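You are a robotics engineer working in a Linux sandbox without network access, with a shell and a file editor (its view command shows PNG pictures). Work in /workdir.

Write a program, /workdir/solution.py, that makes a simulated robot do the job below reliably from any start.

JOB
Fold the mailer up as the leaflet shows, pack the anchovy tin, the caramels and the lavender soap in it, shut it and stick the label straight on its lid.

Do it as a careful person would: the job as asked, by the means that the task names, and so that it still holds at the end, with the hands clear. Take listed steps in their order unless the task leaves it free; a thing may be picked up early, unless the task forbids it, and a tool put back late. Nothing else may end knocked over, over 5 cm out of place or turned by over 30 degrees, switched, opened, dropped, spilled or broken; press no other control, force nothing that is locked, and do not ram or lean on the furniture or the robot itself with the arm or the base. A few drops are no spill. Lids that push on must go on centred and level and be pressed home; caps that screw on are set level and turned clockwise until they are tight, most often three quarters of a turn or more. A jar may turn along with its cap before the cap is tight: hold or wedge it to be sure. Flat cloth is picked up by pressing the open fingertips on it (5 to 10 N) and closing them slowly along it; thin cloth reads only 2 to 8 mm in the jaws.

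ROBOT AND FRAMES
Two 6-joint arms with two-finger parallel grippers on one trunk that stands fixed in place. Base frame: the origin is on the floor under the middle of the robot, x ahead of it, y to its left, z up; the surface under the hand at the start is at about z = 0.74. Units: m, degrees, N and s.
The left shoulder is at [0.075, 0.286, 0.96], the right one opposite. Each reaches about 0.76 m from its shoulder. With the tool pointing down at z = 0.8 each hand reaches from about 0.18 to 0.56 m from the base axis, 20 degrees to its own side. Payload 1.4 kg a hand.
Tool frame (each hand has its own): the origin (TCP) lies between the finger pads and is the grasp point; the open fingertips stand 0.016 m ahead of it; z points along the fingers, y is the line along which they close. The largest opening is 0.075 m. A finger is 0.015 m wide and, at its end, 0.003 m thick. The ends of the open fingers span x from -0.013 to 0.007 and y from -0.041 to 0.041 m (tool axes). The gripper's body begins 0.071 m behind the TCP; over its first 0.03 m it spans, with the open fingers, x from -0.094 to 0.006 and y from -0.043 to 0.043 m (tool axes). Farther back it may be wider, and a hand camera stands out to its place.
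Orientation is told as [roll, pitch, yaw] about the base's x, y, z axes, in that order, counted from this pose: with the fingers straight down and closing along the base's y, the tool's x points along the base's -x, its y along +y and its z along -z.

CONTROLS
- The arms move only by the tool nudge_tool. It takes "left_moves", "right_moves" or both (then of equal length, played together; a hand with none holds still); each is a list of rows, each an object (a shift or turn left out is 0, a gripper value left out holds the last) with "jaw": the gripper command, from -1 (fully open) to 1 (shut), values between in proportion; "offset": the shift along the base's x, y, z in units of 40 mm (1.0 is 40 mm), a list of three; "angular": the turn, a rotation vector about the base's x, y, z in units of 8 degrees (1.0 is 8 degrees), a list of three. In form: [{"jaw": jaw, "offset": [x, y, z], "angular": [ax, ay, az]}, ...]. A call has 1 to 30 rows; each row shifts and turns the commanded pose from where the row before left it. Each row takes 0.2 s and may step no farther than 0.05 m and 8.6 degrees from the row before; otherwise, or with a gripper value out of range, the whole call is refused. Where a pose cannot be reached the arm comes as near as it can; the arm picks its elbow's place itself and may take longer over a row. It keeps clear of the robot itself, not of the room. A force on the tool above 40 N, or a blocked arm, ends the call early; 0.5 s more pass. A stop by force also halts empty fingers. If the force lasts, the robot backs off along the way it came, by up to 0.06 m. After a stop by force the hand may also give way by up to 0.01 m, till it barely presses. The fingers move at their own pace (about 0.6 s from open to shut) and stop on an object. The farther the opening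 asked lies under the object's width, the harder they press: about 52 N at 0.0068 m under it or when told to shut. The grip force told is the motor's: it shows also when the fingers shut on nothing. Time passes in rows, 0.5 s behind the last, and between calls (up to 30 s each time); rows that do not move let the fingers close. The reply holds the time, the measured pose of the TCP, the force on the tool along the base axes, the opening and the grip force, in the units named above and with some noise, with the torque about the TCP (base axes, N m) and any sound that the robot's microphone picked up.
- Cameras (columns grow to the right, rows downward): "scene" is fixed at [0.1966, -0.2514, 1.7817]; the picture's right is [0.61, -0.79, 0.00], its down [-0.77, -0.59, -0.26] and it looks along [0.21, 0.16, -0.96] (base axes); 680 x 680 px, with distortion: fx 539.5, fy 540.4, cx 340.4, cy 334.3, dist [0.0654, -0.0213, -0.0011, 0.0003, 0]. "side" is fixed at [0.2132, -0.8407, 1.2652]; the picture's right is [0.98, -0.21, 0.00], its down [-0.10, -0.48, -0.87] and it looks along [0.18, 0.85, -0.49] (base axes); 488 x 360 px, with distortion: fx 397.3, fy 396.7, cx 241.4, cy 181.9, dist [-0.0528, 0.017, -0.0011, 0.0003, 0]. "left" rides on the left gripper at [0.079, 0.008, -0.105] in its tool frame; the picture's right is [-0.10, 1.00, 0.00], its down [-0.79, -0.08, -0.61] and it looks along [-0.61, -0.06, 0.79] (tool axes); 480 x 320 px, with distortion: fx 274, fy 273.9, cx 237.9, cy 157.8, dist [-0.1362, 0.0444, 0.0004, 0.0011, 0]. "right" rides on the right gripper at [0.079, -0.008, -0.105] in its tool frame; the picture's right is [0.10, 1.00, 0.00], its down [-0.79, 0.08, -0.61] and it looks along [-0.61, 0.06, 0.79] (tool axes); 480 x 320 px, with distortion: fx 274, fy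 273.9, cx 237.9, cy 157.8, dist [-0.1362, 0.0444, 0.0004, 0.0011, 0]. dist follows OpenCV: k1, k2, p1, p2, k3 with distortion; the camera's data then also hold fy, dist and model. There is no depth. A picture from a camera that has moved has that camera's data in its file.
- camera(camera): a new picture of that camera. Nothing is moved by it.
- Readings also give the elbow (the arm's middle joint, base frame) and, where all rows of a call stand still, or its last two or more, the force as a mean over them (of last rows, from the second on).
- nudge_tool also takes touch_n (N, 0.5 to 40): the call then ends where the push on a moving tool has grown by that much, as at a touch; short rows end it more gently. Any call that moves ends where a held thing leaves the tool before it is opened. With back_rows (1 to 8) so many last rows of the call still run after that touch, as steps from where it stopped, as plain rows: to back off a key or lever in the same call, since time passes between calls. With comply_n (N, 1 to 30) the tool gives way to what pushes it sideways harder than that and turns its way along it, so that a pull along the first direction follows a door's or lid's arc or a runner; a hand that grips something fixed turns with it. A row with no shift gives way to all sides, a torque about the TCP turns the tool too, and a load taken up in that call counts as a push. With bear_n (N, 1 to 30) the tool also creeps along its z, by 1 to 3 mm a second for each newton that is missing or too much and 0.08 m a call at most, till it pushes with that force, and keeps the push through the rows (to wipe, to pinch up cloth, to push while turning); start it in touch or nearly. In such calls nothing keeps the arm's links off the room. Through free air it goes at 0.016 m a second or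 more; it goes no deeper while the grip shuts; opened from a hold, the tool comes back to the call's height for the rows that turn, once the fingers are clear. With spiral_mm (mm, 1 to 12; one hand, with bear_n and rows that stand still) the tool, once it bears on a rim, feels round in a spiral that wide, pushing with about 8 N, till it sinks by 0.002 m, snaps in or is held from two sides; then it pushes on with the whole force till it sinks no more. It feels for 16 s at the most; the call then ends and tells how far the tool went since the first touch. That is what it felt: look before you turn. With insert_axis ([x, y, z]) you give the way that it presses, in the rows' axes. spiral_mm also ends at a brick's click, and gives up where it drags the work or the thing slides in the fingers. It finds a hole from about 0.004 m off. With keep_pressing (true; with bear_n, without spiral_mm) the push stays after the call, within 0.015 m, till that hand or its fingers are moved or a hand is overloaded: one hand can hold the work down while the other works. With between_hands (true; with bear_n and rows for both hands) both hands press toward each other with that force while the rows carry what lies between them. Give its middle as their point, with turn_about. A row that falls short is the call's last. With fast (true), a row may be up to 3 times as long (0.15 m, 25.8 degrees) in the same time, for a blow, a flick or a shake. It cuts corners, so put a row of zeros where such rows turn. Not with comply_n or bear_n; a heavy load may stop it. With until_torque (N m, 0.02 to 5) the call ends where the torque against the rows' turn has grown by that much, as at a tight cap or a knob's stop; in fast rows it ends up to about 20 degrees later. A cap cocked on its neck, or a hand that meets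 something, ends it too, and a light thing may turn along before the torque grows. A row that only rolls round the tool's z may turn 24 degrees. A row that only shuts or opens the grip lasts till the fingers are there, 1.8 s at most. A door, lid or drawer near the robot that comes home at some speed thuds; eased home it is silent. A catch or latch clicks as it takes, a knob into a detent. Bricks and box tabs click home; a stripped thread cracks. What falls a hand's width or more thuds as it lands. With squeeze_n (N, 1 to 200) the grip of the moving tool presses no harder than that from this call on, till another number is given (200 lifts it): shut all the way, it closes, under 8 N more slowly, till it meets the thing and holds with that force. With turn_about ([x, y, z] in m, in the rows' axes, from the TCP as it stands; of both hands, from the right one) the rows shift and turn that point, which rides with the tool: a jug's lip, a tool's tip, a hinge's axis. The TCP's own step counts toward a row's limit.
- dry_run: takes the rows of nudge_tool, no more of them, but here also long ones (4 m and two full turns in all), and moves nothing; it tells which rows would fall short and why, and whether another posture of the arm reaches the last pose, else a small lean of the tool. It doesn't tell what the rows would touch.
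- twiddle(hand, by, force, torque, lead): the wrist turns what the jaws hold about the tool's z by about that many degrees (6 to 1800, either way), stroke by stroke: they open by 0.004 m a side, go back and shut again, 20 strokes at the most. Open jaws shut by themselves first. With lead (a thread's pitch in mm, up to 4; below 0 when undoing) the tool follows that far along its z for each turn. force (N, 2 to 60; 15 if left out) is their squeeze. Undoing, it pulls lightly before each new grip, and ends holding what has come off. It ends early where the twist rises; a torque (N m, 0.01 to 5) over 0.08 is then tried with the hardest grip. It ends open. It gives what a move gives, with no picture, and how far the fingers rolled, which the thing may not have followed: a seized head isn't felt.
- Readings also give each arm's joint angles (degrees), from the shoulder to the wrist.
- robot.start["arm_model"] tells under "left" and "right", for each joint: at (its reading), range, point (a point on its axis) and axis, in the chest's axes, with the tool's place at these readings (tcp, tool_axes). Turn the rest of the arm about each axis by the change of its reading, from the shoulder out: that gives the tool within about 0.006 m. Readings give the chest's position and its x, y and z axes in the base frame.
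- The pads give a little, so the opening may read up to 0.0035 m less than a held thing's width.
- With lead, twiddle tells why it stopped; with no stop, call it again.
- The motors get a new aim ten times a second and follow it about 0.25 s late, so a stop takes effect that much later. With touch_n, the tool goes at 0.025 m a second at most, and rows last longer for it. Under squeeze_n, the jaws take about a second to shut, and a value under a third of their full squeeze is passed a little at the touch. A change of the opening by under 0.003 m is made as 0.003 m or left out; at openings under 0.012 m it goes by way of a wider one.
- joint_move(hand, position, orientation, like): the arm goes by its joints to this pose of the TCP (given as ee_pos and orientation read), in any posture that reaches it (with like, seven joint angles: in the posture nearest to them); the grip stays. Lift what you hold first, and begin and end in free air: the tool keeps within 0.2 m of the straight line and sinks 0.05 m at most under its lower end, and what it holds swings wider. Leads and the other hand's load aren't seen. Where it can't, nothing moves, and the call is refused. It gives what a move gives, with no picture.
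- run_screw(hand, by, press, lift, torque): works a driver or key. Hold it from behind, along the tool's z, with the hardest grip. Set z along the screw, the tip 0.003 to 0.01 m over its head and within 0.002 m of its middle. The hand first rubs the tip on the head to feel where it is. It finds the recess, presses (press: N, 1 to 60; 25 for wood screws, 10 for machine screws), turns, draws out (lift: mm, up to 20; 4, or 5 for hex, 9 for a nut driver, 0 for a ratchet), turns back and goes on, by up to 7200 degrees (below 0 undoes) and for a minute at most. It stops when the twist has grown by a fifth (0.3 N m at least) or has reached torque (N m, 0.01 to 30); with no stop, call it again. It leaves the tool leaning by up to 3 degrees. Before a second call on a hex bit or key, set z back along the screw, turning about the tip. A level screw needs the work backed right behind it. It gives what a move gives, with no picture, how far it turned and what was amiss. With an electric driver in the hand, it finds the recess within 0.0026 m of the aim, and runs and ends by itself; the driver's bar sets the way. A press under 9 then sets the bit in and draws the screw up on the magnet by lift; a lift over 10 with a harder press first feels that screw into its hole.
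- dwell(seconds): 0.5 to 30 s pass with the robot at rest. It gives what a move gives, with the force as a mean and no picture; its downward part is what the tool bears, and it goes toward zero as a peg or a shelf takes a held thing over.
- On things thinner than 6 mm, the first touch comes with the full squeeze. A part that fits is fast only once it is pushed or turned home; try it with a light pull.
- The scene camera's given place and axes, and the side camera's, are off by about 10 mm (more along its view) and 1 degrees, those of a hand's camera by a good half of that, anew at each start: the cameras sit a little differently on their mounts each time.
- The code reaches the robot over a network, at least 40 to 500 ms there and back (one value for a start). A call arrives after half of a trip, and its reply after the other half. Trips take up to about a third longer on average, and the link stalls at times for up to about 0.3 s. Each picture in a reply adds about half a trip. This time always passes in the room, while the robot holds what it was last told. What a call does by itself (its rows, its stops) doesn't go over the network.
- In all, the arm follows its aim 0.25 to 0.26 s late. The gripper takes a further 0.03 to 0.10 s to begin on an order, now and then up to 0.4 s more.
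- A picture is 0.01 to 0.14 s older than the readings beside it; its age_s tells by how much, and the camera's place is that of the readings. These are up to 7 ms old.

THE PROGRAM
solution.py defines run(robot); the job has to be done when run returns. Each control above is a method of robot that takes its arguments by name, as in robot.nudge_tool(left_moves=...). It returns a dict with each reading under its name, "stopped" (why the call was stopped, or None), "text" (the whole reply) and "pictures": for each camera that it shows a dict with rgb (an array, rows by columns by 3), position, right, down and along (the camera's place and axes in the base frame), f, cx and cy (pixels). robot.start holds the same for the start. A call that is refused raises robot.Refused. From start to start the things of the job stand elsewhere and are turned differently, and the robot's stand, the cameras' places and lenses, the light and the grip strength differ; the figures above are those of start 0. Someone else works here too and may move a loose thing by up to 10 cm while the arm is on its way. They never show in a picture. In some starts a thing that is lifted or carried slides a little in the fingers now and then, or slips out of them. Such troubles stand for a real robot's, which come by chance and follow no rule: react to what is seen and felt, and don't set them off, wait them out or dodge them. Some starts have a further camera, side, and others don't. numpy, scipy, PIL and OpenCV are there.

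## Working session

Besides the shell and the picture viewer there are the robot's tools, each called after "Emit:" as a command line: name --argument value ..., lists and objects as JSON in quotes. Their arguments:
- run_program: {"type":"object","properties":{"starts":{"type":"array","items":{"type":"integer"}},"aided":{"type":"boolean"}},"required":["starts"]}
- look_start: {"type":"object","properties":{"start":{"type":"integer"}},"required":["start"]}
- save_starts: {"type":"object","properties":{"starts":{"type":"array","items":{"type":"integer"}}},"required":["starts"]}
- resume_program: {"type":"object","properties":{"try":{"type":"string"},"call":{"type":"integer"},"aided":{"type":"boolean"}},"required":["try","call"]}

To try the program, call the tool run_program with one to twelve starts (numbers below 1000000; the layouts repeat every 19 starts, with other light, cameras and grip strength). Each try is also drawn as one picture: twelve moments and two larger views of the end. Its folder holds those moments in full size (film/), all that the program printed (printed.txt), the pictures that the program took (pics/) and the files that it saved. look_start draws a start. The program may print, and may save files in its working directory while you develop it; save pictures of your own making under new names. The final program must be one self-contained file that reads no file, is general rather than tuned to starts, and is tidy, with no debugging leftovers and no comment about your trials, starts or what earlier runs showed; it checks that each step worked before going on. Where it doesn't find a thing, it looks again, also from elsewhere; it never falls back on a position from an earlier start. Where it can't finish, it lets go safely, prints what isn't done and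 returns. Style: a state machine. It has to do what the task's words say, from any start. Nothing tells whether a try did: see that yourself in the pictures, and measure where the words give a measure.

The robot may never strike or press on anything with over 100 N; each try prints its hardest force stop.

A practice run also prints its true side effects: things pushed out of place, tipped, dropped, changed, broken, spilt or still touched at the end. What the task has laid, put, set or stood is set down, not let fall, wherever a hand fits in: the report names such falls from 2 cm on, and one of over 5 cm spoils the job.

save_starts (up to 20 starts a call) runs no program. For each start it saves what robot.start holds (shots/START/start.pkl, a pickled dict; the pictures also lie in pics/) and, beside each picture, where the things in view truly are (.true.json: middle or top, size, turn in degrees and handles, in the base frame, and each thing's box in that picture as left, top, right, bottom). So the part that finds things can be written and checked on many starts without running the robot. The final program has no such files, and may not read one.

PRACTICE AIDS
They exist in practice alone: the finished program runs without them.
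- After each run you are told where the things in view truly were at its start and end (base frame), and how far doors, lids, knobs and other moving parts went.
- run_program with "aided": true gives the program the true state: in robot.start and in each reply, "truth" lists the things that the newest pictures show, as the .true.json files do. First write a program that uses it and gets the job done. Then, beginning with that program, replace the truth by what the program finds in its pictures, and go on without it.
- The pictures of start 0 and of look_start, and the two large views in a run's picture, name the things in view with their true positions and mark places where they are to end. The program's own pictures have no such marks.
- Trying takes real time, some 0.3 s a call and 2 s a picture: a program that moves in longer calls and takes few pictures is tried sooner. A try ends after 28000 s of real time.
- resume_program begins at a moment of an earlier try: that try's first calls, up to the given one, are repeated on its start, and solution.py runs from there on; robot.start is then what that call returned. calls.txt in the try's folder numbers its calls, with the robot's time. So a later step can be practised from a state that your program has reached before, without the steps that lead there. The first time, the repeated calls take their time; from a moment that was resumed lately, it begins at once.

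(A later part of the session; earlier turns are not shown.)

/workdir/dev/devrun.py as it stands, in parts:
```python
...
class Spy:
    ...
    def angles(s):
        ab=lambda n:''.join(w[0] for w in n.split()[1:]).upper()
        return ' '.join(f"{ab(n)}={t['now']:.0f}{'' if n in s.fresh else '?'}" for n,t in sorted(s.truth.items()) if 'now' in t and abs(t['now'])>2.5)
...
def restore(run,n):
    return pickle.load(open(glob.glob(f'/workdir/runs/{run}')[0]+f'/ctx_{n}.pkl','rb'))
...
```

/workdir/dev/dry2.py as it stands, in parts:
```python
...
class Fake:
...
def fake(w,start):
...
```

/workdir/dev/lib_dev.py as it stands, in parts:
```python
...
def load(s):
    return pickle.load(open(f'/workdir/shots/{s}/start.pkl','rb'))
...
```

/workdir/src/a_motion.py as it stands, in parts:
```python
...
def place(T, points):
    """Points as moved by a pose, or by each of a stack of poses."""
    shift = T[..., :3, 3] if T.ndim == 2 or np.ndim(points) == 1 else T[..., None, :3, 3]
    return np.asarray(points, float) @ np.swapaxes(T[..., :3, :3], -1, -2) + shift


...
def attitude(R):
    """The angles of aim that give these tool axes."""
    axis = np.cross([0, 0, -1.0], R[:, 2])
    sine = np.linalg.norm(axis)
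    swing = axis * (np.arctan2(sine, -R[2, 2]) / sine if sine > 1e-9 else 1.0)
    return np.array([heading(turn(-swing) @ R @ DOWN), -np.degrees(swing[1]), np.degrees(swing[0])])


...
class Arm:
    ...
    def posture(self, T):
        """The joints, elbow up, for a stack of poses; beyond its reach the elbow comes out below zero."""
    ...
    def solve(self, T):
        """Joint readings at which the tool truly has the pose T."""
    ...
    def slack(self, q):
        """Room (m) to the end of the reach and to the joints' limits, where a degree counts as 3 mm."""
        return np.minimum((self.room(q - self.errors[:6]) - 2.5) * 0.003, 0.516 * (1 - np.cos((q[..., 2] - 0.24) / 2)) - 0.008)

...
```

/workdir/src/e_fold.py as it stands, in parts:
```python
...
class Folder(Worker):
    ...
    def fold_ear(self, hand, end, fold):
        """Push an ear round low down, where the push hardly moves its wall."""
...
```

```bash
cd /workdir && cat src/c_sight.py
```

```text
# ---------------------------------------------------------------- seeing

class Part:
    """A convex piece of a thing, with marks along its edges at which pictures are measured."""

    def __init__(self, thing, name, outline, thickness, pose=np.eye(4), creases=()):
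        self.thing, self.name, self.thickness, self.pose = thing, name, thickness, pose
        outline = outline[cv2.convexHull(outline.astype(np.float32), returnPoints=False)[:, 0]]
        sides = np.roll(outline, -1, 0) - outline
        outward = unit(np.c_[sides[:, 1], -sides[:, 0], 0 * sides[:, 0]])
        cut = [thing == "mailer" and not any(abs((a + side / 2 - p[:2]) @ out[:2]) < 1e-4 for p, out in creases)
               for a, side in zip(outline, sides)]
        planes = np.r_[[[0, 0, -1, 0], [0, 0, 1, -thickness]], np.c_[outward, -(outward[:, :2] * outline).sum(1)]]
        self.planes, self.cut = np.resize(planes, (10, 4)), np.resize([False, False] + cut, 10)
        self.corners = np.r_[np.c_[outline, [0] * len(outline)], np.c_[outline, [thickness] * len(outline)]]
        marks = [(*(a + unit(side) * along), 0, *out, is_cut) for a, side, out, is_cut in zip(outline, sides, outward, cut)
                 for along in np.linspace(0.005, length(side) - 0.005, int(length(side) / 0.008))]
        self.marks = np.array([m for m in marks if not (name == "lid" and m[0] > 0.205 or name == "front" and abs(m[1]) < 0.014)])


def make_parts():
    parts = [Part("mailer", name, outline, CARD, creases=[p[1:3] for n, p in PANELS.items() if p[0] and name in (n, p[0])])
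             for name, (_, _, _, outline) in PANELS.items()]
    parts += [Part(name, name, rectangle(*good["size"][:2]), good["size"][2]) for name, good in GOODS.items()]
    parts += [Part("feeder", "block", FEEDER, FEEDER_TOP - 0.002), Part("feeder", "label", LABEL, 0.0002, frame(FEEDER_TOP * UP))]
    parts += [Part("label", "label", LABEL, 0.0002)]
    return parts + [Part("leaflet", "drawing", rectangle(0.046, 0.064) + [up, y], 0.0002, LEAFLET)
                    for up in (0.066, 0.195) for y in np.linspace(-0.157, 0.157, 5)]


PARTS = make_parts()
# For each thing: weights on red, green, blue and a constant that all give more than zero on it,
# weights that make it stand out from what is around it, and the least step that these make at its edge.
COLOURS = {
    "mailer": ([[-1.8, 0, 1, -0.06], [0, -1.22, 1, -0.03]], [-0.25, -0.75, 1], 0.13),
    "anchovy tin": ([[1, 0, -1.7, -0.1], [-0.62, 1, 0, 0]], [0.5, 0.5, -1], 0.2),
    "caramels": ([[1, -1.55, 0, -0.08], [1, 0, -1.4, 0]], [1, -1, 0], 0.2),
    "lavender soap": ([[0, -1.17, 1, -0.05], [1, -0.97, 0, 0]], [0.5, -1, 0.5], 0.1),
    "feeder": ([[-1, -1, -1, 2.1], [1.9, 0, -1, 0.05], [-1, 0, 0.98, 0]], [1, 0, 0], 0.25),
    "label": ([[1, 0, 0, -0.6]], [1, 0, 0], 0.25),
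    "leaflet": ([[-1.14, 0, 1, -0.02], [0, -1.04, 1, 0]], [-1, 0, 1], 0.1),
}
TEAL = [[-1.35, 1, 0, -0.03], [0, 1, -0.8, 0], [-1.35, 0, 1, 0]]
GRID = 0.003


def twist(point, axis):
    """Velocity at the origin and spin of a turn about an axis through a point."""
    return np.concatenate([np.cross(point, axis), axis], -1)


def cast(origin, rays, planes):
    """For each ray, the first part that it meets (-1 for none) and the plane of that part."""
    slope = (rays.astype(np.float32) @ planes[..., :3].reshape(-1, 3).T.astype(np.float32)).reshape(len(rays), -1, 10)
    way = -(planes @ np.r_[origin, 1]).astype(np.float32) / (slope + np.float32(1e-12))
    entries = np.where(slope < 0, way, -np.inf)
    entry = entries.max(-1)
    entry[(entry > np.where(slope < 0, np.inf, way).min(-1)) | (entry < 0)] = np.inf
    each, first = np.arange(len(rays)), entry.argmin(1)
    return np.where(np.isfinite(entry[each, first]), first, -1), entries[each, first].argmax(-1)


class View:
    """A picture in which the table has its true colour, with what the robot hides in it."""

    def __init__(self, camera, picture, hands):
        self.camera, self.size = camera, np.array(picture["rgb"].shape[1::-1])
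        self.focal, self.middle = np.array([picture["f"], picture["fy"]]), np.array([picture["cx"], picture["cy"]])
        self.dist = np.array(picture["dist"], float)
        axes = Rotation.from_matrix(np.transpose([picture[k] for k in ("right", "down", "along")])).as_matrix()
        self.told = frame(picture["position"], axes)
        if camera in HANDS:
            arm = hands[camera]
            self.joints, self.mount = (arm.q, arm.weight(arm.q), arm.play), inverse(arm.chain(arm.q)[0]) @ self.told
        rgb = picture["rgb"].astype(np.float32)
        table = self.sample(rgb, self.pixels(self.told, plane(0.3, 0.65, -0.55, 0.55, TABLE, 0.008))).reshape(-1, 3)
        table = table[(table.max(1) < 1.5 * table.min(1)) & (table.min(1) > 80)]
        table = np.percentile(table, 60, axis=0) if len(table) > 40 else np.array([190, 181, 167])
        self.rgb = rgb * np.float32([1.05, 1.0, 0.92] / table)
        self.hidden, self.shades = np.zeros(rgb.shape[:2], np.float32), {}

    def pixels(self, pose, points):
        local = (points - pose[:3, 3]) @ pose[:3, :3]
        x, y = np.moveaxis(local[..., :2] / np.maximum(local[..., 2:], 1e-3), -1, 0)
        k1, k2, p1, p2, k3 = self.dist
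        r2 = x * x + y * y
        swell = 1 + r2 * (k1 + r2 * (k2 + r2 * k3))
        bent = np.stack([x * swell + 2 * p1 * x * y + p2 * (r2 + 2 * x * x), y * swell + p1 * (r2 + 2 * y * y) + 2 * p2 * x * y], -1)
        return np.where((r2 < 2.8)[..., None] & (local[..., 2:] > 0.01), bent * self.focal + self.middle, -999.0)

    def rays(self, pose, pixels):
        flat = cv2.undistortPoints(((pixels - self.middle) / self.focal).reshape(-1, 1, 2), np.eye(3), self.dist)[:, 0]
        return np.c_[flat, np.ones(len(flat))] @ pose[:3, :3].T

    @staticmethod
    def sample(image, pixels, outside=0.0):
        return cv2.remap(image, pixels.astype(np.float32), None, cv2.INTER_LINEAR, borderValue=(outside,) * 3)

    def hide(self, pose, balls, radii):
        for ball, radius, pixel in zip(balls - pose[:3, 3], radii, self.pixels(pose, balls)):
            if pixel[0] > -900 and length(ball) > radius + 0.03:
                size = self.focal[0] * radius * length(ball) / (ball @ pose[:3, 2]) ** 2
                cv2.circle(self.hidden, (int(pixel[0]), int(pixel[1])), int(size + 3), 1.0, -1)

    def clear(self, pixels):
        return (self.sample(self.hidden, pixels[None], 1.0)[0] < 0.01) & ((pixels > 4) & (pixels < self.size - 5)).all(1)

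    def coloured(self, tests):
        tests = np.array(tests, np.float32)
        return (self.rgb @ tests[:, :3].T + tests[:, 3] > 0).all(-1).astype(np.float32)

    def edges(self, thing, pixels, across, thin, reach):
        """How far along its normal the nearest edge, or thin line, lies from each pixel; NaN if none is within reach."""
        _, weights, least = COLOURS[thing]
        if thing not in self.shades:
            self.shades[thing] = self.rgb @ np.float32(weights)
        steps = np.arange(-int(reach.max()) - 4, int(reach.max()) + 4.1, 0.5)
        lines, along = pixels[:, None] + steps[:, None] * across[:, None], across[:, None, ::-1] * [1, -1]
        shade = sum(self.sample(self.shades[thing], lines + k * along, np.nan) for k in (-1.3, 0, 1.3)) / 3

        def at(k):
            return shade[:, 6 + k:shade.shape[1] - 6 + k]

        thin, steps = thin[:, None], steps[7:-7]
        strength = np.where(thin, (at(-5) + at(5)) / 2 - at(0), at(-2) - at(2))
        real = np.where(thin, np.minimum(at(-6), at(6)) - at(0) > 0.6 * least,
                        (at(-5) - at(5) > least) & (at(5) < 0.6 * at(-5)) & (strength > 0.3 * (at(-5) - at(5))))
        before, peak, after = strength[:, :-2], strength[:, 1:-1], strength[:, 2:]
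        distance = np.where(real[:, 1:-1] & (peak >= before) & (peak > after), abs(steps), np.inf)
        best = np.arange(len(pixels)), distance.argmin(1)
        offset = steps[best[1]] + 0.25 * (before - after)[best] / np.minimum((before + after - 2 * peak)[best], -1e-6)
        found = distance[best] <= reach
        return np.where(found & self.clear(pixels + np.where(found, offset, 0)[:, None] * across), offset, np.nan)


def plane(near, far, right, left, height, step=GRID):
    """A grid of points on a level plane."""
    x, y = np.meshgrid(np.arange(near, far, step), np.arange(right, left, step), indexing="ij")
    return np.stack([x, y, np.full(x.shape, height)], -1)


def spans(sizes):
    ends = np.cumsum(list(sizes.values()))
    return {name: slice(end - size, end) for (name, size), end in zip(sizes.items(), ends)}


# What is estimated: the errors of arms and cameras and the places of things, which last from look to look;
# and for one look, the creases and what else is amiss in each picture (pose, and width of edges).
CAMERAS = ("scene", "side") + HANDS
STATE = spans({"left": 36, "right": 36, "scene": 6, "side": 6, **{name: 3 for name in COLOURS}, "creases": len(CREASES),
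               **{camera + " picture": 7 for camera in CAMERAS}})
LASTING, WHOLE = STATE["creases"].start, STATE["right picture"].stop
PICTURE_DOUBT = {camera: [0.0003] * 3 + [0.003 if camera in HANDS else 0.0001] * 3 + [0.3] for camera in CAMERAS}


class Sight:
    """Keeps track of where the things are, and of the errors of arms and cameras, by fitting edges to pictures."""

    def __init__(self, hands):
        self.hands = hands
        self.cameras = [c for c in CAMERAS if c in hands.robot.start["pictures"]]
        self.state = np.zeros(WHOLE)
        sizes = np.r_[ERROR_SIZES, ERROR_SIZES, ([0.012] * 3 + [0.014] * 3) * 2, [0.01] * 3 * len(COLOURS)]
        self.doubt = np.diag(sizes ** 2)
        self.heights = {}  # of the things that are known and lie still
        self.root = "floor"  # the panel that lies on the table

    def pose(self, thing, state=None):
        x, y, yaw = (self.state if state is None else state)[STATE[thing]]
        return frame([x, y, self.heights[thing]], turn(yaw * UP))

    def suppose(self, thing, pose, shift=0.0, swing=0.0):
        """Take a thing to have gone to a pose, give or take a shift and a swing in degrees."""
        span = STATE[thing]
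        self.state[span], self.heights[thing] = (pose[0, 3], pose[1, 3], np.radians(heading(pose))), pose[2, 3]
        self.doubt[span, span] += np.diag([shift, shift, np.radians(swing)]) ** 2

    def spread(self, thing):
        return np.sqrt(np.trace(self.doubt[STATE[thing], STATE[thing]][:2, :2]))

    def view(self, camera, picture=None):
        view = View(camera, picture or self.hands.picture(camera), self.hands)
        pose = self.camera(view, self.state)[0]
        view.hide(pose, np.c_[[0.11] * 21, np.linspace(-0.5, 0.5, 21), [0.83] * 21], [0.055] * 21)
        for hand, arm in self.hands.arms.items():
            q = arm.q + arm.joint_errors(arm.errors, arm.q, arm.weight(arm.q), arm.play)
            points = arm.chain(q)[1]
            balls = np.vstack([balls_at(arm, q, arm.opening), np.linspace(points[1], points[2], 5)])
            view.hide(pose, place(arm.foot(arm.errors), balls), np.r_[RADII, [0.05] * 5] + (0.002 if hand == camera else 0.005))
        return view

    def camera(self, view, state):
        """A camera's pose, and the twist that each number of the state gives it."""
        twists, span, own = np.zeros((WHOLE, 6)), STATE[view.camera], STATE[view.camera + " picture"]
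        errors = state[span]
        if view.camera in HANDS:
            arm, (q, weight, play) = self.hands[view.camera], view.joints
            pose = arm.true_pose(errors, *view.joints) @ view.mount @ frame(errors[30:33], turn(errors[33:]))
            joints = twist(*arm.chain(q + arm.joint_errors(errors, *view.joints))[1:])
            twists[span][:30] = np.vstack([joints * np.reshape(k, (-1, 1)) for k in (1, q - arm.middle, weight, play)] + [np.eye(6)])
        else:
            pose = view.told @ frame(errors[:3], turn(errors[3:]))
        pose = pose @ frame(state[own][:3], turn(state[own][3:6]))
        twists[span][-6:] = twists[own][:6] = np.vstack([np.c_[pose[:3, :3].T, np.zeros((3, 3))], twist(pose[:3, 3], pose[:3, :3].T)])
        return pose, twists

    def parts(self, state):
        """The parts that lie still, their poses, and the twist that each number of the state gives them."""
        parts = [part for part in PARTS if part.thing in self.heights and part.thing != "leaflet"]
        things = {name: self.pose(name, state) for name in self.heights}
        panels = folded(dict(zip(CREASES, np.degrees(state[STATE["creases"]]))))
        base = things.get("mailer", np.eye(4)) @ inverse(panels[self.root])
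        poses = np.array([base @ panels[p.name] if p.thing == "mailer" else things[p.thing] @ p.pose for p in parts])
        creases = np.array([twist(place(base @ panels[c], PANELS[c][1]), (base @ panels[c])[:3, :3] @ np.cross(PANELS[c][2], UP))
                            for c in CREASES])
        twists = np.zeros((len(parts), WHOLE, 6))
        for part, own in zip(parts, twists):
            own[STATE[part.thing]] = np.eye(6)[0], np.eye(6)[1], twist(things[part.thing][:3, 3], UP)
            if part.thing == "mailer":
                own[STATE["creases"]] = creases * [[(c in hinges(part.name)) - (c in hinges(self.root))] for c in CREASES]
        return parts, poses, twists

    def marks(self, view, state, placed, wanted):
        """The marks of the wanted parts that a picture should show as an edge of their colour, or as a thin line in it."""
        (parts, poses, twists), (camera, camera_twists) = placed, self.camera(view, state)
        found = []
        for k, (part, pose) in enumerate(zip(parts, poses)):
            if wanted(part):
                eye, points, outward = place(inverse(pose), camera[:3, 3]), part.marks[:, :3], part.marks[:, 3:6]
                facing = ((eye - points) * outward).sum(1) > 0
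                near = ~facing if part.thing in GOODS else np.full(len(points), eye[2] > 0)
                found.append(np.c_[place(pose, points + np.outer(near, part.thickness * UP)),
                                   place(pose, points + np.outer(~near, part.thickness * UP)), outward @ pose[:3, :3].T,
                                   np.cross(outward, UP) @ pose[:3, :3].T, facing * part.marks[:, 6], [k] * len(points)])
        found = np.vstack(found)
        found = found[view.clear(view.pixels(camera, found[:, :3]))]
        if not len(found):
            return None
        points, behind, outward, along, cut, owner = *np.split(found[:, :12], 4, 1), found[:, 12] > 0, found[:, 13].astype(int)
        pixels = view.pixels(camera, points)
        slopes = np.stack([view.pixels(camera, points + step) - pixels for step in 1e-4 * np.eye(3)], 1) / 1e-4
        across = unit(np.einsum("ni,nij->nj", along, slopes))[:, ::-1] * [1, -1]
        pull = np.einsum("nij,nj->ni", slopes, across)
        way = np.sign((pull * outward).sum(1))[:, None]
        across, pull = across * way, pull * way
        width = cut * (pull * (behind - points)).sum(1)
        probes = np.c_[np.tile([-2.5, -0.8, 1.0, 3.0], (len(points), 1)), width / 2, width + 2.5]
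        planes = np.array([part.planes @ inverse(pose) for part, pose in zip(parts, poses)])
        met, face = cast(camera[:3, 3], view.rays(camera, pixels[:, None] + probes[..., None] * across[:, None]), planes)
        met, face = met.reshape(probes.shape), face.reshape(probes.shape)
        kinds = np.array([p.thing + " block" * (p.name == "block") for p in parts] + [""])
        tinted = (kinds[met] == kinds[owner, None]) & ~np.array([p.cut for p in parts])[met, face]
        inside = tinted[:, 0] & tinted[:, 1] & (met[:, 1] == owner)
        thin = inside & (width > 0.7) & (width < 4) & (met[:, 4] == owner) & tinted[:, 5]
        seen = thin | inside & ~tinted[:, 2] & ~tinted[:, 3]
        seen &= (kinds[owner] != "feeder") | (kinds[met[:, 3]] == "feeder block")
        points, pixels = np.where(thin[:, None], (points + behind) / 2, points), pixels + (thin * width / 2)[:, None] * across
        wrench = np.c_[pull, np.cross(points, pull)][seen]
        rows = np.einsum("nkj,nj->nk", twists[owner[seen]], wrench) - wrench @ camera_twists.T
        rows[:, STATE[view.camera + " picture"].stop - 1] = ~thin[seen]
        return {"view": view, "pixels": pixels[seen], "across": across[seen], "thin": thin[seen], "rows": rows,
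                "state": state.copy(), "thing": kinds[owner[seen]], "part": np.array([p.name for p in parts])[owner[seen]],
                "noise": np.hypot(0.25, length(pull[seen]) * np.where(kinds[owner[seen]] == "mailer", 0.0004, 0.0008))}

    def misses(self, marks, state, reach):
        """How far from its place at this state each mark is seen."""
        bias = STATE[marks["view"].camera + " picture"].stop - 1
        shift = marks["rows"] @ (state - marks["state"]) + marks["rows"][:, bias] * marks["state"][bias]
        pixels, misses = marks["pixels"] + shift[:, None] * marks["across"], np.empty(len(shift))
        for thing in set(marks["thing"]):
            own = marks["thing"] == thing
            misses[own] = marks["view"].edges(thing, pixels[own], marks["across"][own], marks["thin"][own], reach[own])
        return misses

    def all_marks(self, views, state, wanted):
        placed = self.parts(state)
        return [m for m in (self.marks(view, state, placed, wanted) for view in views) if m and len(m["rows"])]

    def fit(self, views, things, slack):
        """Fit the state to pictures; slack holds how many degrees each crease may be off.

        Gives the state, its covariance, and for each mark its camera, thing, part and whether the picture agrees.
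        """
        first = self.state.copy()
        first[STATE["creases"].stop:] = 0
        prior = np.diag(np.concatenate([np.zeros(LASTING), np.radians(slack)] + [PICTURE_DOUBT[c] for c in CAMERAS]) ** 2)
        prior[:LASTING, :LASTING] = self.doubt
        root, state, doubt = np.linalg.cholesky(prior), first, prior
        for k in range(9):
            if k in (0, 2, 4, 6):
                marks = self.all_marks(views, state, lambda part: part.thing in things and part.name != "block")
                if not marks:
                    return first, prior, []
                rows, noise = (np.concatenate([m[key] for m in marks]) for key in ("rows", "noise"))
                scaled = rows @ root
                widest = length(scaled)
            spread = np.maximum(np.sqrt(((rows @ doubt) * rows).sum(1)), widest * 0.55 ** k * (k < 7))
            reach = np.split(np.minimum(2.5 * spread + 2.5, 45), np.cumsum([len(m["rows"]) for m in marks])[:-1])
            misses = np.concatenate([self.misses(m, state, r) for m, r in zip(marks, reach)])
            seen, misses = np.isfinite(misses), np.nan_to_num(misses)
            target = misses + rows @ (state - first)
            for scale in (1.0, 0.5, 0.25):
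                size = np.hypot(noise, 0.7 * scale * spread * (k < 7))
                weights = seen / (1 + (misses / (2 * size)) ** 2) ** 2 / (5 * size ** 2)
                inner = np.linalg.inv(np.eye(WHOLE) + (scaled.T * weights) @ scaled)
                state = first + root @ inner @ (scaled.T @ (weights * target))
                misses = target - rows @ (state - first)
            doubt = root @ inner @ root.T
        agreed = seen & (abs(misses) < 0.6 + 2.5 * noise)
        labels = [(m["view"].camera, thing, part) for m in marks for thing, part in zip(m["thing"], m["part"])]
        return state, doubt, [(*label, ok) for label, ok in zip(labels, agreed)]

    def accept(self, state, doubt):
        self.state, self.doubt = state, doubt[:LASTING, :LASTING].copy()
        for hand, arm in self.hands.arms.items():
            arm.recalibrate(state[STATE[hand]].copy())

    def scan(self, views, creases, angles, step, panel):
        """For each of these angles of some creases, how well the pictures agree with a panel and those that hang on it."""
        scores, spots = [], [STATE["creases"].start + CREASES.index(c) for c in creases]
        for angle in angles:
            state, score = self.state.copy(), 0.0
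            state[spots], state[STATE["creases"].stop:] = np.radians(angle), 0
            for marks in self.all_marks(views, state, lambda part: part.thing == "mailer" and panel in hinges(part.name) + ["floor"]):
                swing = abs(marks["rows"][:, spots].sum(1)) * np.radians(step)
                score += np.where(np.isfinite(self.misses(marks, state, 1.5 + 2 * marks["noise"] + swing / 2)), 1, -0.6).sum()
            scores.append(score)
        return np.array(scores)

    def from_above(self, view, tests, grid):
        """A picture laid on a grid: above zero where it has a colour, below where it hasn't, zero where it can't be seen."""
        signs = (2 * view.coloured(tests) - 0.6) * (1 - view.hidden)
        return view.sample(signs, view.pixels(self.camera(view, self.state)[0], grid))

    def outline(self, view, thing, pose, height):
        """A thing at a pose as a camera would lay it on a level plane: 1 on its colour, -1 round it, else 0."""
        eye, panels = self.camera(view, self.state)[0][:3, 3], folded(dict(zip(CREASES, np.degrees(self.state[STATE["creases"]]))))
        shapes = []
        for part in PARTS:
            if part.thing == thing:
                corners = place(pose @ (panels[part.name] if thing == "mailer" else part.pose), part.corners)
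                laid = eye + (corners - eye) * ((eye[2] - height) / np.maximum(eye[2] - corners[:, 2:], 0.4 * (eye[2] - height)))
                shapes.append((np.round((laid - pose[:3, 3])[:, 1::-1] / GRID * 16).astype(np.int32), part.name != "label"))
        half = max(abs(shape).max() for shape, _ in shapes) // 16 + 6
        inside, ring = np.zeros((2, 2 * half + 1, 2 * half + 1), np.uint8)
        for shape, own in shapes:
            cv2.fillConvexPoly(inside, cv2.convexHull(shape + 16 * half), int(own), shift=4)
            cv2.fillConvexPoly(ring, cv2.convexHull(shape + 16 * half), 1, shift=4)
        return 2.0 * np.float32(inside) - cv2.dilate(ring, np.ones((9, 9), np.uint8)), half

    def find(self, views, thing, area, yaws, height=TABLE):
        """Search an area (near, far, right, left) for a thing. Gives its likeliest pose, and how well it matches."""
        level = height + {"mailer": CARD, "feeder": FEEDER_TOP, "leaflet": 0.0}.get(thing, 0.014)
        border, best = 0.45 if thing in ("mailer", "leaflet") else 0.18, (None, 0.0)
        maps = [self.from_above(view, COLOURS[thing][0], plane(*(np.array(area) + [-border, border] * 2), level)) for view in views]
        margin, middle = round(border / GRID), (np.mean(area[:2]), np.mean(area[2:]))
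        for _ in range(2):
            best = (best[0], 0.0)
            for yaw in yaws:
                scores = 0
                for view, signs in zip(views, maps):
                    shape, half = self.outline(view, thing, frame([*middle, height], rz(yaw)), level)
                    shape = np.where(shape > 0, 0.5 / (shape > 0).sum(), shape * 0.5 / (shape < 0).sum()).astype(np.float32)
                    match = cv2.filter2D(signs, -1, shape, borderType=cv2.BORDER_CONSTANT)
                    scores = scores + np.maximum(match[margin:-margin, margin:-margin], 0) ** 2
                x, y = np.unravel_index(scores.argmax(), scores.shape)
                if np.sqrt(scores[x, y]) > best[1]:
                    best = frame([area[0] + x * GRID, area[2] + y * GRID, height], rz(yaw)), np.sqrt(scores[x, y])
            if best[0] is None:
                break
            middle, yaws = best[0][:2, 3], heading(best[0]) + np.linspace(-1, 1, 9) * (yaws[1] - yaws[0])
        return best

    def table_edges(self, view):
        """The near and side edges of the table that show by their teal border, each as a normal into the table and its offset."""
        edges = []
        for facing, area in ((0, (0.1, 0.42, -0.6, 0.6)), (90, (0.15, 0.85, -0.9, -0.35)), (-90, (0.15, 0.85, 0.4, 0.95))):
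            grid = plane(*area, TABLE)
            teal = grid[self.from_above(view, TEAL, grid) > 0.7]
            normals = [rz(facing + a)[:, 0] for a in np.arange(-12, 12.1, 0.5)]
            counts = np.array([np.convolve(np.histogram(teal @ n, 600, (-300 * GRID, 300 * GRID))[0], np.ones(6), "valid") for n in normals])
            k, first = np.unravel_index(counts.argmax(), counts.shape)
            if counts.max() > 220:
                edges.append((normals[k], (first - 301) * GRID))
        return edges

    def find_fingertips(self, hand, views):
        """The open fingers are what stays dark in all of a hand's pictures; their tips tell how its camera is mounted."""
        view, span, zoom = views[0], slice(STATE[hand].stop - 6, STATE[hand].stop), 4
        bright = cv2.GaussianBlur(np.max([v.rgb.max(-1) for v in views], 0), (0, 0), 0.7)
        for tip in np.array([[0.0065, -0.039, 0.016], [0.0065, 0.039, 0.016]]):
            def pixel(errors):
                return view.pixels(view.mount @ frame(errors[:3], turn(errors[3:])), tip)

            expected = pixel(self.state[span])
            left, top = np.int32(expected - 36)
            window = cv2.resize(bright[top:top + 100, left:left + 72], None, fx=zoom, fy=zoom)
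            dark = window < (np.percentile(window[-20 * zoom:], 15) + np.median(window[:30 * zoom])) / 2
            _, blobs, sizes, _ = cv2.connectedComponentsWithStats(dark.astype(np.uint8))
            down, right = np.nonzero(blobs == 1 + sizes[1:, 4].argmax())
            seen = np.array([right[down < down.min() + 3 * zoom].mean() + 0.5, down.min()]) / zoom - 0.5 + [left, top]
            rows = np.zeros((2, LASTING))
            rows[:, span] = np.transpose([pixel(self.state[span] + step) - expected for step in 1e-5 * np.eye(6)]) / 1e-5
            gain = self.doubt @ rows.T @ np.linalg.inv(rows @ self.doubt @ rows.T + 0.7 ** 2 * np.eye(2))
            if down.min() > zoom:
                self.accept(self.state + np.pad(gain @ (seen - expected), (0, WHOLE - LASTING)), self.doubt - gain @ rows @ self.doubt)
```

```bash
cd /workdir && cat dev/dry2.py; cat dev/all19.sh; cat dev/reg.py; cat dev/brief.sh dev/show.sh; cat dev/devrun.py
```

```text
"""Dry run: a perfect fake robot, no pictures; finds logic and routing errors."""
from rig2 import *
class Fake:
    class Refused(Exception): pass
    def __init__(s,w,start): s.w=w;s.start=start;s.n=0;s.t=0
    def __getattr__(s,name):
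        def f(**kw):
            s.n+=1;return {'stopped':None,'text':''}
        return f
def fake(w,start):
    hs=w.hands;hs.robot=Fake(w,start)
    def send(commands,jaws=None,free=False,**o):
        hs.robot.n+=1
        for h,c in commands.items():
            a=hs[h];a.q=a.goal_q.copy();a.play*=0;a.command=c[-1]
            j=(jaws or {}).get(h)
            if j is not None: a.opening=(1-np.atleast_1d(j)[-1])*0.0375
        hs.heard='click'
    hs.send=send;w.look=lambda *a,**k:True;w.check=lambda *a,**k:True;w.take_views=lambda *a,**k:None;w.locate=lambda *a,**k:True;w.holding=lambda n:True;w.find_label=lambda:LABEL_PLACE
def why(r,T):
    q=r.arm.posture(T[None]);b=balls_at(r.arm,q,r.opening)[0];o={'joint':(r.arm.room(q-r.arm.errors[:6])[0]-2.5)*0.003,'robot':(off_robot(b)-RADII).min()-0.008,'other':between(b,RADII,r.other,RADII)-0.008}
    for i,s in enumerate(r.slabs): o[f'slab{i}']=(s.distance(b)-RADII).min()
    print('why',{k:round(v*1e3) for k,v in o.items() if v<0.03},np.degrees(q))
_route=Router.route
def route(self,goal,margin=0.02):
    try: return _route(self,goal,margin)
    except Trouble: why(self,self.arm.goal);why(self,goal);raise
Router.route=route
def layout(s):
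    w=pickle.load(open('/workdir/dev/w19.pkl','rb'))[s];st=pickle.load(open(f'/workdir/shots/{s}/start.pkl','rb'));w.hands.robot=Fake(w,st)
    for k,v in Job(w.hands).__dict__.items(): w.__dict__.setdefault(k,v)
    fake(w,st);w.trace=lambda *a,**k:None
    for h in sorted(HANDS, key=lambda h: -SIDE[h] * w.hands[h].tip[1]): w.stand_aside(h)
    return w
if __name__=='__main__':
  for s in map(int,sys.argv[1:]):
    w=layout(s);t0=time.time();state='choosing';print(f'L{s}',w.box[:2,3]*1e3,round(heading(w.box)),end=': ')
    def tr(t,*a,**k):
        k=t.split()[0]
        if k=='rooms': w.rm=max(float(x) for x in t[7:-1].split())
        if k=='==': print(w.step.moves.split('_')[-1][0]+('%.0f'%w.rm if w.rm<15 else ''),end=' ')
        if k=='to': print('<%s>'%t[3:],end=' ')
        if k=='clearing': print('clr-'+t[9],end=' ')
        if k=='dragged': print('drag',end=' ')
    w.trace=tr
    try:
        while state!='finishing': state=getattr(w,state)()
    except Trouble as e: print('TROUBLE',e,[f.name for f in traceback.extract_tb(e.__traceback__)][2:-3],end=' ')
    print('%d calls %.0fs'%(w.hands.robot.n,time.time()-t0),flush=True)
export OMP_NUM_THREADS=1 OPENBLAS_NUM_THREADS=1; cd /workdir/dev; (python dry2.py 0 1 2 3 4 5 6 7 8 9 > /tmp/a.txt 2>&1 &  python dry2.py 10 11 12 13 14 15 16 17 18 > /tmp/b.txt 2>&1; wait); cat /tmp/a.txt /tmp/b.txt
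from dry2 import *
def parts(w,reh,B):
    sh=B@inverse(HOME);o={};balls={};r=COARSE[:,4]
    for h,stops in reh.stops.items():
        a=w.hands[h];P,pt,pu,op=map(np.array,zip(*stops));q=a.posture(sh@P);_,og,ax=a.chain(q);pt=place(sh,pt);pu=pu@sh[:3,:3].T
        led=q+(np.cross(ax,pt[:,None]-og)*pu[:,None]).sum(-1)/STIFFNESS
        for nm,qq,add in (('',q,0),('led',led,4)):
            m=np.degrees(np.minimum(qq-a.limits[:,0],a.limits[:,1]-qq));m[:,2]=np.minimum(m[:,2],np.degrees(qq[:,2])-(20 if add else 28));k,j=np.unravel_index(m.argmin(),m.shape)
            o[f'{h[0]}{nm}J{j}={np.degrees(qq[k,j]):.0f}@{k}/{len(q)}']=(m.min()+add)*3-3
        d=off_robot(balls_at(a,led,op,COARSE))-r;k,j=np.unravel_index(d.argmin(),d.shape);o[f'{h[0]}body{COARSE[j,0]:.0f}r{r[j]*1e3:.0f}@{k}/{len(q)}']=d.min()*1e3+4;balls[h]=balls_at(a,led,op,COARSE)
    if reh.pairs:
        l,g=(balls[h][list(s)] for h,s in zip(HANDS,zip(*reh.pairs)));d=length(l[:,:,None]-g[:,None])-r[:,None]-r+((COARSE[:,0]>1)[:,None]&(COARSE[:,0]>1));k,i,j=np.unravel_index(d.argmin(),d.shape);o[f'hands{i},{j}@{k}/{len(d)}']=d.min()*1e3+2
    return min(o,key=o.get)
def region(w,reh,c=(0.38,0,0),thr=0.012):
    s=''
    for ax,(st,n) in enumerate(((0.01,15),(0.01,25),(3,20))):
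        for sg in(-1,1):
            P=np.array(c,float)+np.outer(np.arange(n+1)*st*sg,np.eye(3)[ax]);B=np.array([on_table(*p) for p in P]);m=w.margins(reh,B);bad=np.flatnonzero(m<thr)
            k=bad[0] if len(bad) else n;s+=' %s%.0f %s'%('xyw'[ax] if sg<0 else '..',P[max(k-1,0),ax]*(100 if ax<2 else 1),parts(w,reh,B[k]) if len(bad) else '')
        s+=' |'
    return s
def free_worker():
    w=layout(5);w.edges=[]
    for t in('feeder','leaflet'): del w.sight.heights[t]
    for a in w.hands.arms.values(): a.errors=a.errors*0
    return w
if __name__=='__main__':
    w=free_worker();steps=w.agenda();print(np.degrees(w.hands['left'].limits).T)
    for st,ways in zip(steps,w.rehearsals(steps)):
        if 'left' in str(st.ways[0]) and len(st.ways)==1 and 'pack' not in st.name: continue
        print(st.name[:26],st.ways[0][0],region(w,ways[0]))
# one line a step: the step, calls, what was measured afterwards
for d in /workdir/runs/$1*; do echo "## $(basename $d)"; f=$d/trace.txt; [ -f $f ] || f=$d/printed.txt
python - $f <<'P'
import sys,re
out=[];cur=None
for l in open(sys.argv[1]):
    l=l.strip();m=re.match(r'\[(\d+)\] (.*)',l);t=m[2] if m else l
    if t.startswith('=='):
        w=re.sub(r'np.float64\((\d+)\.\d+\)',r'\1',t[3:]);w=re.sub(r" the|'|,\)|\)",'',w);cur=[f'{m[1]} {w}',{},[]];out.append(cur);continue
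    if cur is None: cur=['survey',{},[]];out.append(cur)
    if t.startswith('SEE mailer'):
        for k,v in re.findall(r' ([A-Z]+)=(\S+)',t): cur[1][k]=v
        if 'UNSEEN' in t and 'UNSEEN' not in cur[2]: cur[2].append('UNSEEN')
    elif t.startswith('room ') and int(t.split()[2])<3: cur[2].append(t)
    elif t.startswith(('!!','STOPPED','to ','clearing','>>','Not done','END','The mailer','Traceback')) or 'Error' in t: cur[2].append(t[:110])
for c in out: print(c[0],'|',' '.join(f'{k}={v}' for k,v in c[1].items()),'|','; '.join(c[2][:7]+c[2][7:][-1:]))
P
done
# compact view of a run's trace: show.sh RUN_start [grep -v pattern] [width]
d=$(ls -d /workdir/runs/${1:-}* | tail -1); f=$d/trace.txt; [ -f $f ] || f=$d/printed.txt
grep -v "locate\|^ *File\|^     \|snapshot" $f | grep -v "${2:-swing\|lags}" | sed 's/np.float64(\([0-9]*\)\.[0-9]*)/\1/g; s/  */ /g; s/\[ /[/g; s/ [0-9.]*s$//' | cut -c1-${3:-150}
"""Development harness: loads src/*.py into one namespace, logs calls, snapshots for resuming."""
import glob, pickle, sys, types, os, numpy as np
def load_src():
    if 'sol' in sys.modules: return sys.modules['sol']
    m=types.ModuleType('sol');sys.modules['sol']=m
    for f in sorted(glob.glob('/workdir/src/*.py')):
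        exec(compile(open(f).read(),f,'exec'),m.__dict__)
    return m
S=load_src()
np.set_printoptions(precision=1,suppress=True,linewidth=200)
class Spy:
    """Wraps the robot: counts calls, keeps truth, logs."""
    def __init__(s,robot,n=0):
        s._r=robot;s.start=robot.start;s.Refused=robot.Refused;s.n=n;s.log=open('log.pkl','wb');s.truth={t['name']:t for t in robot.start.get('truth',[])};s.fresh=set(s.truth);s.hook=None
    def __getattr__(s,name):
        def f(**kw):
            r=getattr(s._r,name)(**kw);s.n+=1
            for t in r.get('truth',[]): s.truth[t['name']]=t
            s.fresh={t['name'] for t in r.get('truth',[])}
            for t in r.get('truth',[]):
                w=t['name'].split()
                if w[-1]=='ear' and f'mailer {w[2]} wall' not in s.fresh and f'mailer {w[2]} wall' in s.truth and abs(t['axis'][2])>0.3:
                    a=np.array(t['axis'])*np.sign(t['axis'][2]);n=f'mailer {w[2]} wall';y=np.radians(s.truth['mailer']['yaw']+90)
                    s.truth[n]={**s.truth[n],'now':np.degrees(np.arctan2(a[2],(a[0]*np.cos(y)+a[1]*np.sin(y))*(1 if w[2]=='back' else -1)))};s.fresh.add(n)
            pickle.dump(dict(n=s.n,name=name,kw=kw,r={k:v for k,v in r.items() if k!='pictures'}),s.log);s.log.flush()
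            if r.get('stopped'): print(f'   [{s.n}] STOPPED',r['stopped'])
            for l in r['text'].split('\n'):
                if l.split(':')[0] in ('sound','heard','sounds','note') or 'short' in l: print(f'   [{s.n}] >>',l[:200])
            return r
        return f
    def angles(s):
        ab=lambda n:''.join(w[0] for w in n.split()[1:]).upper()
        return ' '.join(f"{ab(n)}={t['now']:.0f}{'' if n in s.fresh else '?'}" for n,t in sorted(s.truth.items()) if 'now' in t and abs(t['now'])>2.5)
    def box(s):
        m=s.truth.get('mailer');return m and '%.0f %.0f %.0f y%.0f t%.0f'%(*np.array(m['centre'])*1e3,m['yaw']+90,m['tilt'])
def snap(obj,hands):
    spy=hands.robot;hands.robot=None
    pickle.dump(obj,open(f'ctx_{spy.n}.pkl','wb'));hands.robot=spy
    print(f'--- snapshot at call {spy.n}')
def restore(run,n):
    return pickle.load(open(glob.glob(f'/workdir/runs/{run}')[0]+f'/ctx_{n}.pkl','rb'))
def show(hs,h,msg='',B=None):
    a=hs[h];B=np.eye(4) if B is None else B
    tip=S.place(S.inverse(B),a.tip)*1e3;m=a.miss()
    print(f"[{hs.robot.n}] {msg} {h[0]} tip {tip} miss {B[:3,:3].T@m[:3]*1e3} felt {B[:3,:3].T@a.felt()} | {hs.robot.angles()} | {hs.robot.box()}")
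def TOP():
    c=S.Folder
    while c.__subclasses__(): c=c.__subclasses__()[0]
    return c

def stream(path):
    out=[];f=open(path,'rb')
    while True:
        try: out.append(pickle.load(f))
        except EOFError: break
    return out[0] if len(out)==1 and isinstance(out[0],list) else out
```

```bash
cd /workdir && bash dev/all19.sh 2>&1 | cut -c1-400
```

```text
L0 [417.2 -56.7] 1: <[380.  90.] 0 in 9> clr-a drag clr-c drag w b b f e e e e s <[400. -30.] 0 in 8> s s s p p p w w t l l 694 calls 36s
L1 [276.9 174.4] -14: <[340. 210.] 32 in 11> clr-a drag w9 b b8 <[380. 240.] 8 in 6> f e e <[340. -30.] -8 in 19> clr-l drag e e <[300. -90.] 16 in 7> s <[440. 120.] -16 in 20> s s <[360.  30.] -8 in 7> s p p p w w t l l 810 calls 70s
L2 [342.1 135.5] 36: <[380.  30.] 0 in 11> clr-a drag w b b f e e <[360. -30.] -16 in 6> clr-l drag e <[380.   0.] 0 in 5> e s s s s p p p w w t l l 698 calls 44s
L3 [393.  -42.7] 148: <[380.  30.] 40 in 21> clr-a drag clr-c drag w b <[380.  30.] 0 in 9> b f e e e e s s s s p p p drag w w t l11 l 725 calls 41s
L4 [266.7  39.7] -9: <[340. 210.] 32 in 21> clr-a drag clr-c drag w6 b b8 <[380. 120.] 0 in 10> f e e e e s <[400. 120.] 0 in 3> s s s p p p drag w <[360.  60.] -8 in 6> w12 t l l 773 calls 50s
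L5 [388.5 -56.9] -12: <[380.   0.] 0 in 5> clr-a drag clr-c drag w b b f e e e e s s14 s s14 p p p w w t l l 660 calls 25s
L6 [476.1 120.2] 6: <[460.  90.] 8 in 3> w <[400. -30.] 0 in 12> clr-l drag b b f e e e e s s s s p p drag p w w t l l 681 calls 37s
L7 [387.6  73.1] -3: <[360.  90.] 24 in 7> clr-a drag clr-c drag w b <[380. 180.] 0 in 7> b f e e e8 <[380. 180.] 8 in 3> e s s s <[380.  90.] 0 in 6> s15 p p p drag w w t13 <[380.  30.] -8 in 5> l l   !! the right hand has no room at [ 0.4 -0.3  0.9] ['stick_label', 'peel_label', 'travel', 'route', 'route']
why {} [[ 11.5  -1.5 120.4  50.3  77.9 -12.4]]
why {'joint': 22, 'robot': -10} [[ 25.1  -7.7 165.2 -22.6 104.3 -90.7]]
TROUBLE the right hand has no room at [ 0.4 -0.3  0.9] ['stick_label', 'peel_label'] 691 calls 45s
L8 [407.5  66.6] -28: <[400.  30.] 0 in 6> w b b f e e <[340.   0.] -16 in 6> e <[380.   0.] 0 in 5> e s s s s p p p w w t l l 660 calls 36s
L9 [387.6  44.5] -26: w b b <[380.  30.] -8 in 5> clr-a drag f e e e <[400. -30.] 0 in 5> e s s s s p p drag p w w t l l 671 calls 39s
L10 [382.6 159. ] 3: <[400. 150.] 8 in 3> w b b7 f e e7 <[400. -30.] 0 in 11> clr-l drag e e s s s s p p p w w t l l 670 calls 36s
L11 [367.9 108.4] 52: <[380. 120.] 40 in 4> clr-c drag w b <[380. -30.] -8 in 14> b f e e e <[400. -30.] 0 in 3> e s s s s p p p w w t l l 694 calls 49s
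L12 [380.   52.3] -15: w b b clr-a drag f <[380.   0.] 0 in 5> e e e e s s s s p p p w w t l l 646 calls 37s
L13 [409.5  95.7] 126: <[380.  60.] 16 in 25> w b <[400. -60.] 0 in 9> b f e e e e s s s s p p p drag w w t l l 697 calls 39s
L14 [398.1  75.4] -17: w <[380. 150.] 0 in 7> clr-a drag b b f e e e e10 s <[400. -30.] 0 in 11> clr-l drag s s s p p drag p w w t l l 695 calls 48s
L15 [460.5  16.9] -96: <[400.  30.] 0 in 19> clr-c drag w b b f e e e e s s s s p p p w w t <[380.   0.] 0 in 3> l l 680 calls 26s
L16 [413.7 114.9] 67: <[400.   0.] 0 in 15> w b b f e e <[380.   0.] -16 in 5> clr-l drag e <[380.   0.] 0 in 4> e s s s s p drag p p w w t l l 705 calls 38s
L17 [383.7 -45.1] 37: w b <[400. -30.] 0 in 8> b f e e e e s s s s p p p w w t l l 642 calls 37s
L18 [396.7 132.3] -10: w b8 b clr-a drag f <[380. 150.] 0 in 4> e e e e s <[400. 150.] 8 in 3> s s s p p p6 drag <[360.  60.] 0 in 7> w w t l10 l   !! the right hand has no room at [ 0.3 -0.3  0.9] ['stick_label', 'peel_label', 'travel', 'route', 'route']
why {} [[ 18.9  -4.4 123.3  48.9  79.4  -5. ]]
why {'joint': 9, 'robot': -26} [[ 30.7 -16.9 169.6 -13.4 115.8 -77.6]]
TROUBLE the right hand has no room at [ 0.3 -0.3  0.9] ['stick_label', 'peel_label'] 649 calls 40s
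```

```bash
cd /workdir && bash dev/show.sh 076_start8 "swing\|lags\|scan\|SEE" 170 | tail -32; bash dev/show.sh 076_start4 "swing\|scan\|SEE" 170 | tail -32
```

```text
 [550] room l 40
 [566] search mailer 0.85
 [568] room r 29
 [571] room l 40
 [584] search mailer 0.84
 [586] room r 17
 [589] room l 40
 [605] room l 51
 [608] room r 50
 [609] rooms [14.8]
 [609] == fold the left back ear in ('left', 'back', 142)
 [610] room r 39
 [617] room l 10
 !! the left hand can't reach [0.5 0.2 0.8] ['approach', 'travel', 'go', 'follow', 'plan']
While working: the left hand can't reach [0.5 0.2 0.8]
 [622] room r 50
 [627] rooms [10.8]
 [627] == fold the left back ear in ('left', 'back', 142)
 [628] room r 40
 [635] room l 7
 !! the left hand can't reach [0.5 0.2 0.8] ['approach', 'travel', 'go', 'follow', 'plan']
While working: the left hand can't reach [0.5 0.2 0.8]
 [640] room r 50
 [645] rooms [10.8]
 [645] == fold the left back ear in ('left', 'back', 142)
 [646] room r 40
 [653] room l 6
 !! the left hand can't reach [0.5 0.2 0.8] ['approach', 'travel', 'go', 'follow', 'plan']
While working: the left hand can't reach [0.5 0.2 0.8]
 [658] room r 50
END arranging 663 1497s 10:16 BW=75 FW=81 LBE=-5? LFE=84 LLW=3? RBE=82 RFE=83 | 372 4 742 y-10 t0
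cpu 109s mem 202MB
 [58] search lavender soap 1.09
 [58] rooms [-47.8 -41. ]
 [58] station for 1 steps, worth 4
 [58] to [340. 210.] 32 in 21
 [58] clearing anchovy tin
 [63] room l 1
 [69] lags [-2.4 -4.6]
 [70] lags [-2.1 -0.1]
 [72] dragged l [-106.2 574.6 35.2] miss [0.8 7. 11.9] felt [0.7 1.9 4. ]
 !! the left hand can't reach [0.3 0.6 0.8] ['drag', 'let_go', 'go', 'follow', 'plan']
While arranging: the left hand can't reach [0.3 0.6 0.8]
 !! the left hand can't reach [0.3 0.6 0.9] ['recovering', 'withdraw', 'go', 'follow', 'plan']
 !! the left hand can't reach [0.3 0.6 0.9] ['travel', 'rise', 'go', 'follow', 'plan']
 [78] room r 51
 [83] rooms [-47.8 -39.8]
 [83] station for 1 steps, worth 4
 [83] to [340. 210.] 32 in 21
 [83] clearing caramels
 !! the left hand can't reach [0.3 0.6 0.8] ['travel', 'rise', 'go', 'follow', 'plan']
While arranging: the left hand can't reach [0.3 0.6 0.8]
 !! the left hand can't reach [0.3 0.6 0.9] ['recovering', 'withdraw', 'go', 'follow', 'plan']
 !! the left hand can't reach [0.3 0.6 0.9] ['travel', 'rise', 'go', 'follow', 'plan']
 [94] rooms [-46.8 -39.1]
 [94] station for 1 steps, worth 4
 [94] to [340. 210.] 32 in 21
 [94] clearing caramels
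 !! the left hand can't reach [0.3 0.6 0.8] ['travel', 'rise', 'go', 'follow', 'plan']
While arranging: the left hand can't reach [0.3 0.6 0.8]
 !! the left hand can't reach [0.3 0.6 0.9] ['recovering', 'withdraw', 'go', 'follow', 'plan']
 !! the left hand can't reach [0.3 0.6 0.9] ['travel', 'rise', 'go', 'follow', 'plan']
END arranging 105 371s 09:58 | 262 40 741 y-9 t0
cpu 90s mem 279MB
```

```bash
cd /workdir && ls runs/076_start8/ | head -40 | tr '\n' ' '; cat > dev/t60.py <<'E'
from dry2 import *
w,tr=restore('076_start8',645);st=pickle.load(open('/workdir/shots/8/start.pkl','rb'))
w.__class__=Job;w.square=set();w.locked=set();w.hands.robot=Fake(w,st);fake(w,st);w.trace=lambda *a,**k:None
a=w.hands['left'];print(np.degrees(a.errors[:6]),np.degrees(a.errors[6:12]),a.errors[24:30]*1e3)
_plan=Arm.plan
def plan(s,path,push=None):
    try: return _plan(s,path,push)
    except Trouble:
        for T in path: print(place(T,TIP)*1e3,attitude(T[:3,:3]),np.degrees(s.posture(T)),np.degrees(s.solve(T)),'%.0f'%(s.slack(s.posture(T))*1e3))
        raise
Arm.plan=plan
print({k:round(v) for k,v in w.angles.items() if abs(v)>1})
w.fold_ear('left','back',142)
E
cd dev; python t60.py 2>&1 | tail -30 | cut -c1-200
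```

```text
calls.txt ctx_207.pkl ctx_285.pkl ctx_329.pkl ctx_341.pkl ctx_383.pkl ctx_425.pkl ctx_467.pkl ctx_547.pkl ctx_58.pkl ctx_627.pkl ctx_645.pkl ctx_663.pkl film film.png log.pkl looks.pkl pics printed.txt solution.py trace.txt [470.9 157.2 780.7] [ 29.5 -17.2 -27.3] [ 5.  73.9 40.9 81.3 61.6 30.4] [ 5.1 85.5 17.  93.5 62.4 30.9] 6
[470.9 157.2 771.4] [ 29.5 -17.2 -27.3] [ 5.  74.8 41.3 80.1 61.6 30.4] [ 5.1 85.7 18.8 91.5 62.4 30.9] 7
Traceback (most recent call last):
  File "/workdir/dev/t60.py", line 13, in <module>
    w.fold_ear('left','back',142)
    ~~~~~~~~~~^^^^^^^^^^^^^^^^^^^
  File "/workdir/src/e_fold.py", line 229, in fold_ear
    self.approach(hand, shifted(station(self.angles[ear] - 18)[0], [0, 0.04 * s, 0.02]), 0.05, SHUT)
    ~~~~~~~~~~~~~^^^^^^^^^^^^^^^^^^^^^^^^^^^^^^^^^^^^^^^^^^^^^^^^^^^^^^^^^^^^^^^^^^^^^^^^^^^^^^^^^^^
  File "/workdir/src/d_base.py", line 209, in approach
    self.reach(hand, local, height, jaw)
    ~~~~~~~~~~^^^^^^^^^^^^^^^^^^^^^^^^^^
  File "/workdir/src/d_base.py", line 204, in reach
    self.travel(hand, self.box @ local, height, jaw)
    ~~~~~~~~~~~^^^^^^^^^^^^^^^^^^^^^^^^^^^^^^^^^^^^^
  File "/workdir/src/d_base.py", line 201, in travel
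    self.hands.go(hand, *router.route(above), pose, jaw=jaw, rest=1, free=True)
    ~~~~~~~~~~~~~^^^^^^^^^^^^^^^^^^^^^^^^^^^^^^^^^^^^^^^^^^^^^^^^^^^^^^^^^^^^^^
  File "/workdir/src/a_motion.py", line 427, in go
    self.follow({hand: path[1:]}, {hand: jaw}, rest, {hand: push}, **options)
    ~~~~~~~~~~~^^^^^^^^^^^^^^^^^^^^^^^^^^^^^^^^^^^^^^^^^^^^^^^^^^^^^^^^^^^^^^
  File "/workdir/src/a_motion.py", line 418, in follow
    commands = {h: self[h].plan(path, (pushes or {}).get(h)) for h, path in paths.items()}
                   ~~~~~~~~~~~~^^^^^^^^^^^^^^^^^^^^^^^^^^^^^
  File "/workdir/dev/t60.py", line 7, in plan
    try: return _plan(s,path,push)
                ~~~~~^^^^^^^^^^^^^
  File "/workdir/src/a_motion.py", line 294, in plan
    raise Trouble(f"the {self.name} hand can't reach {np.round(path[-1][:3, 3], 3)}")
sol.Trouble: the left hand can't reach [0.5 0.2 0.8]
```

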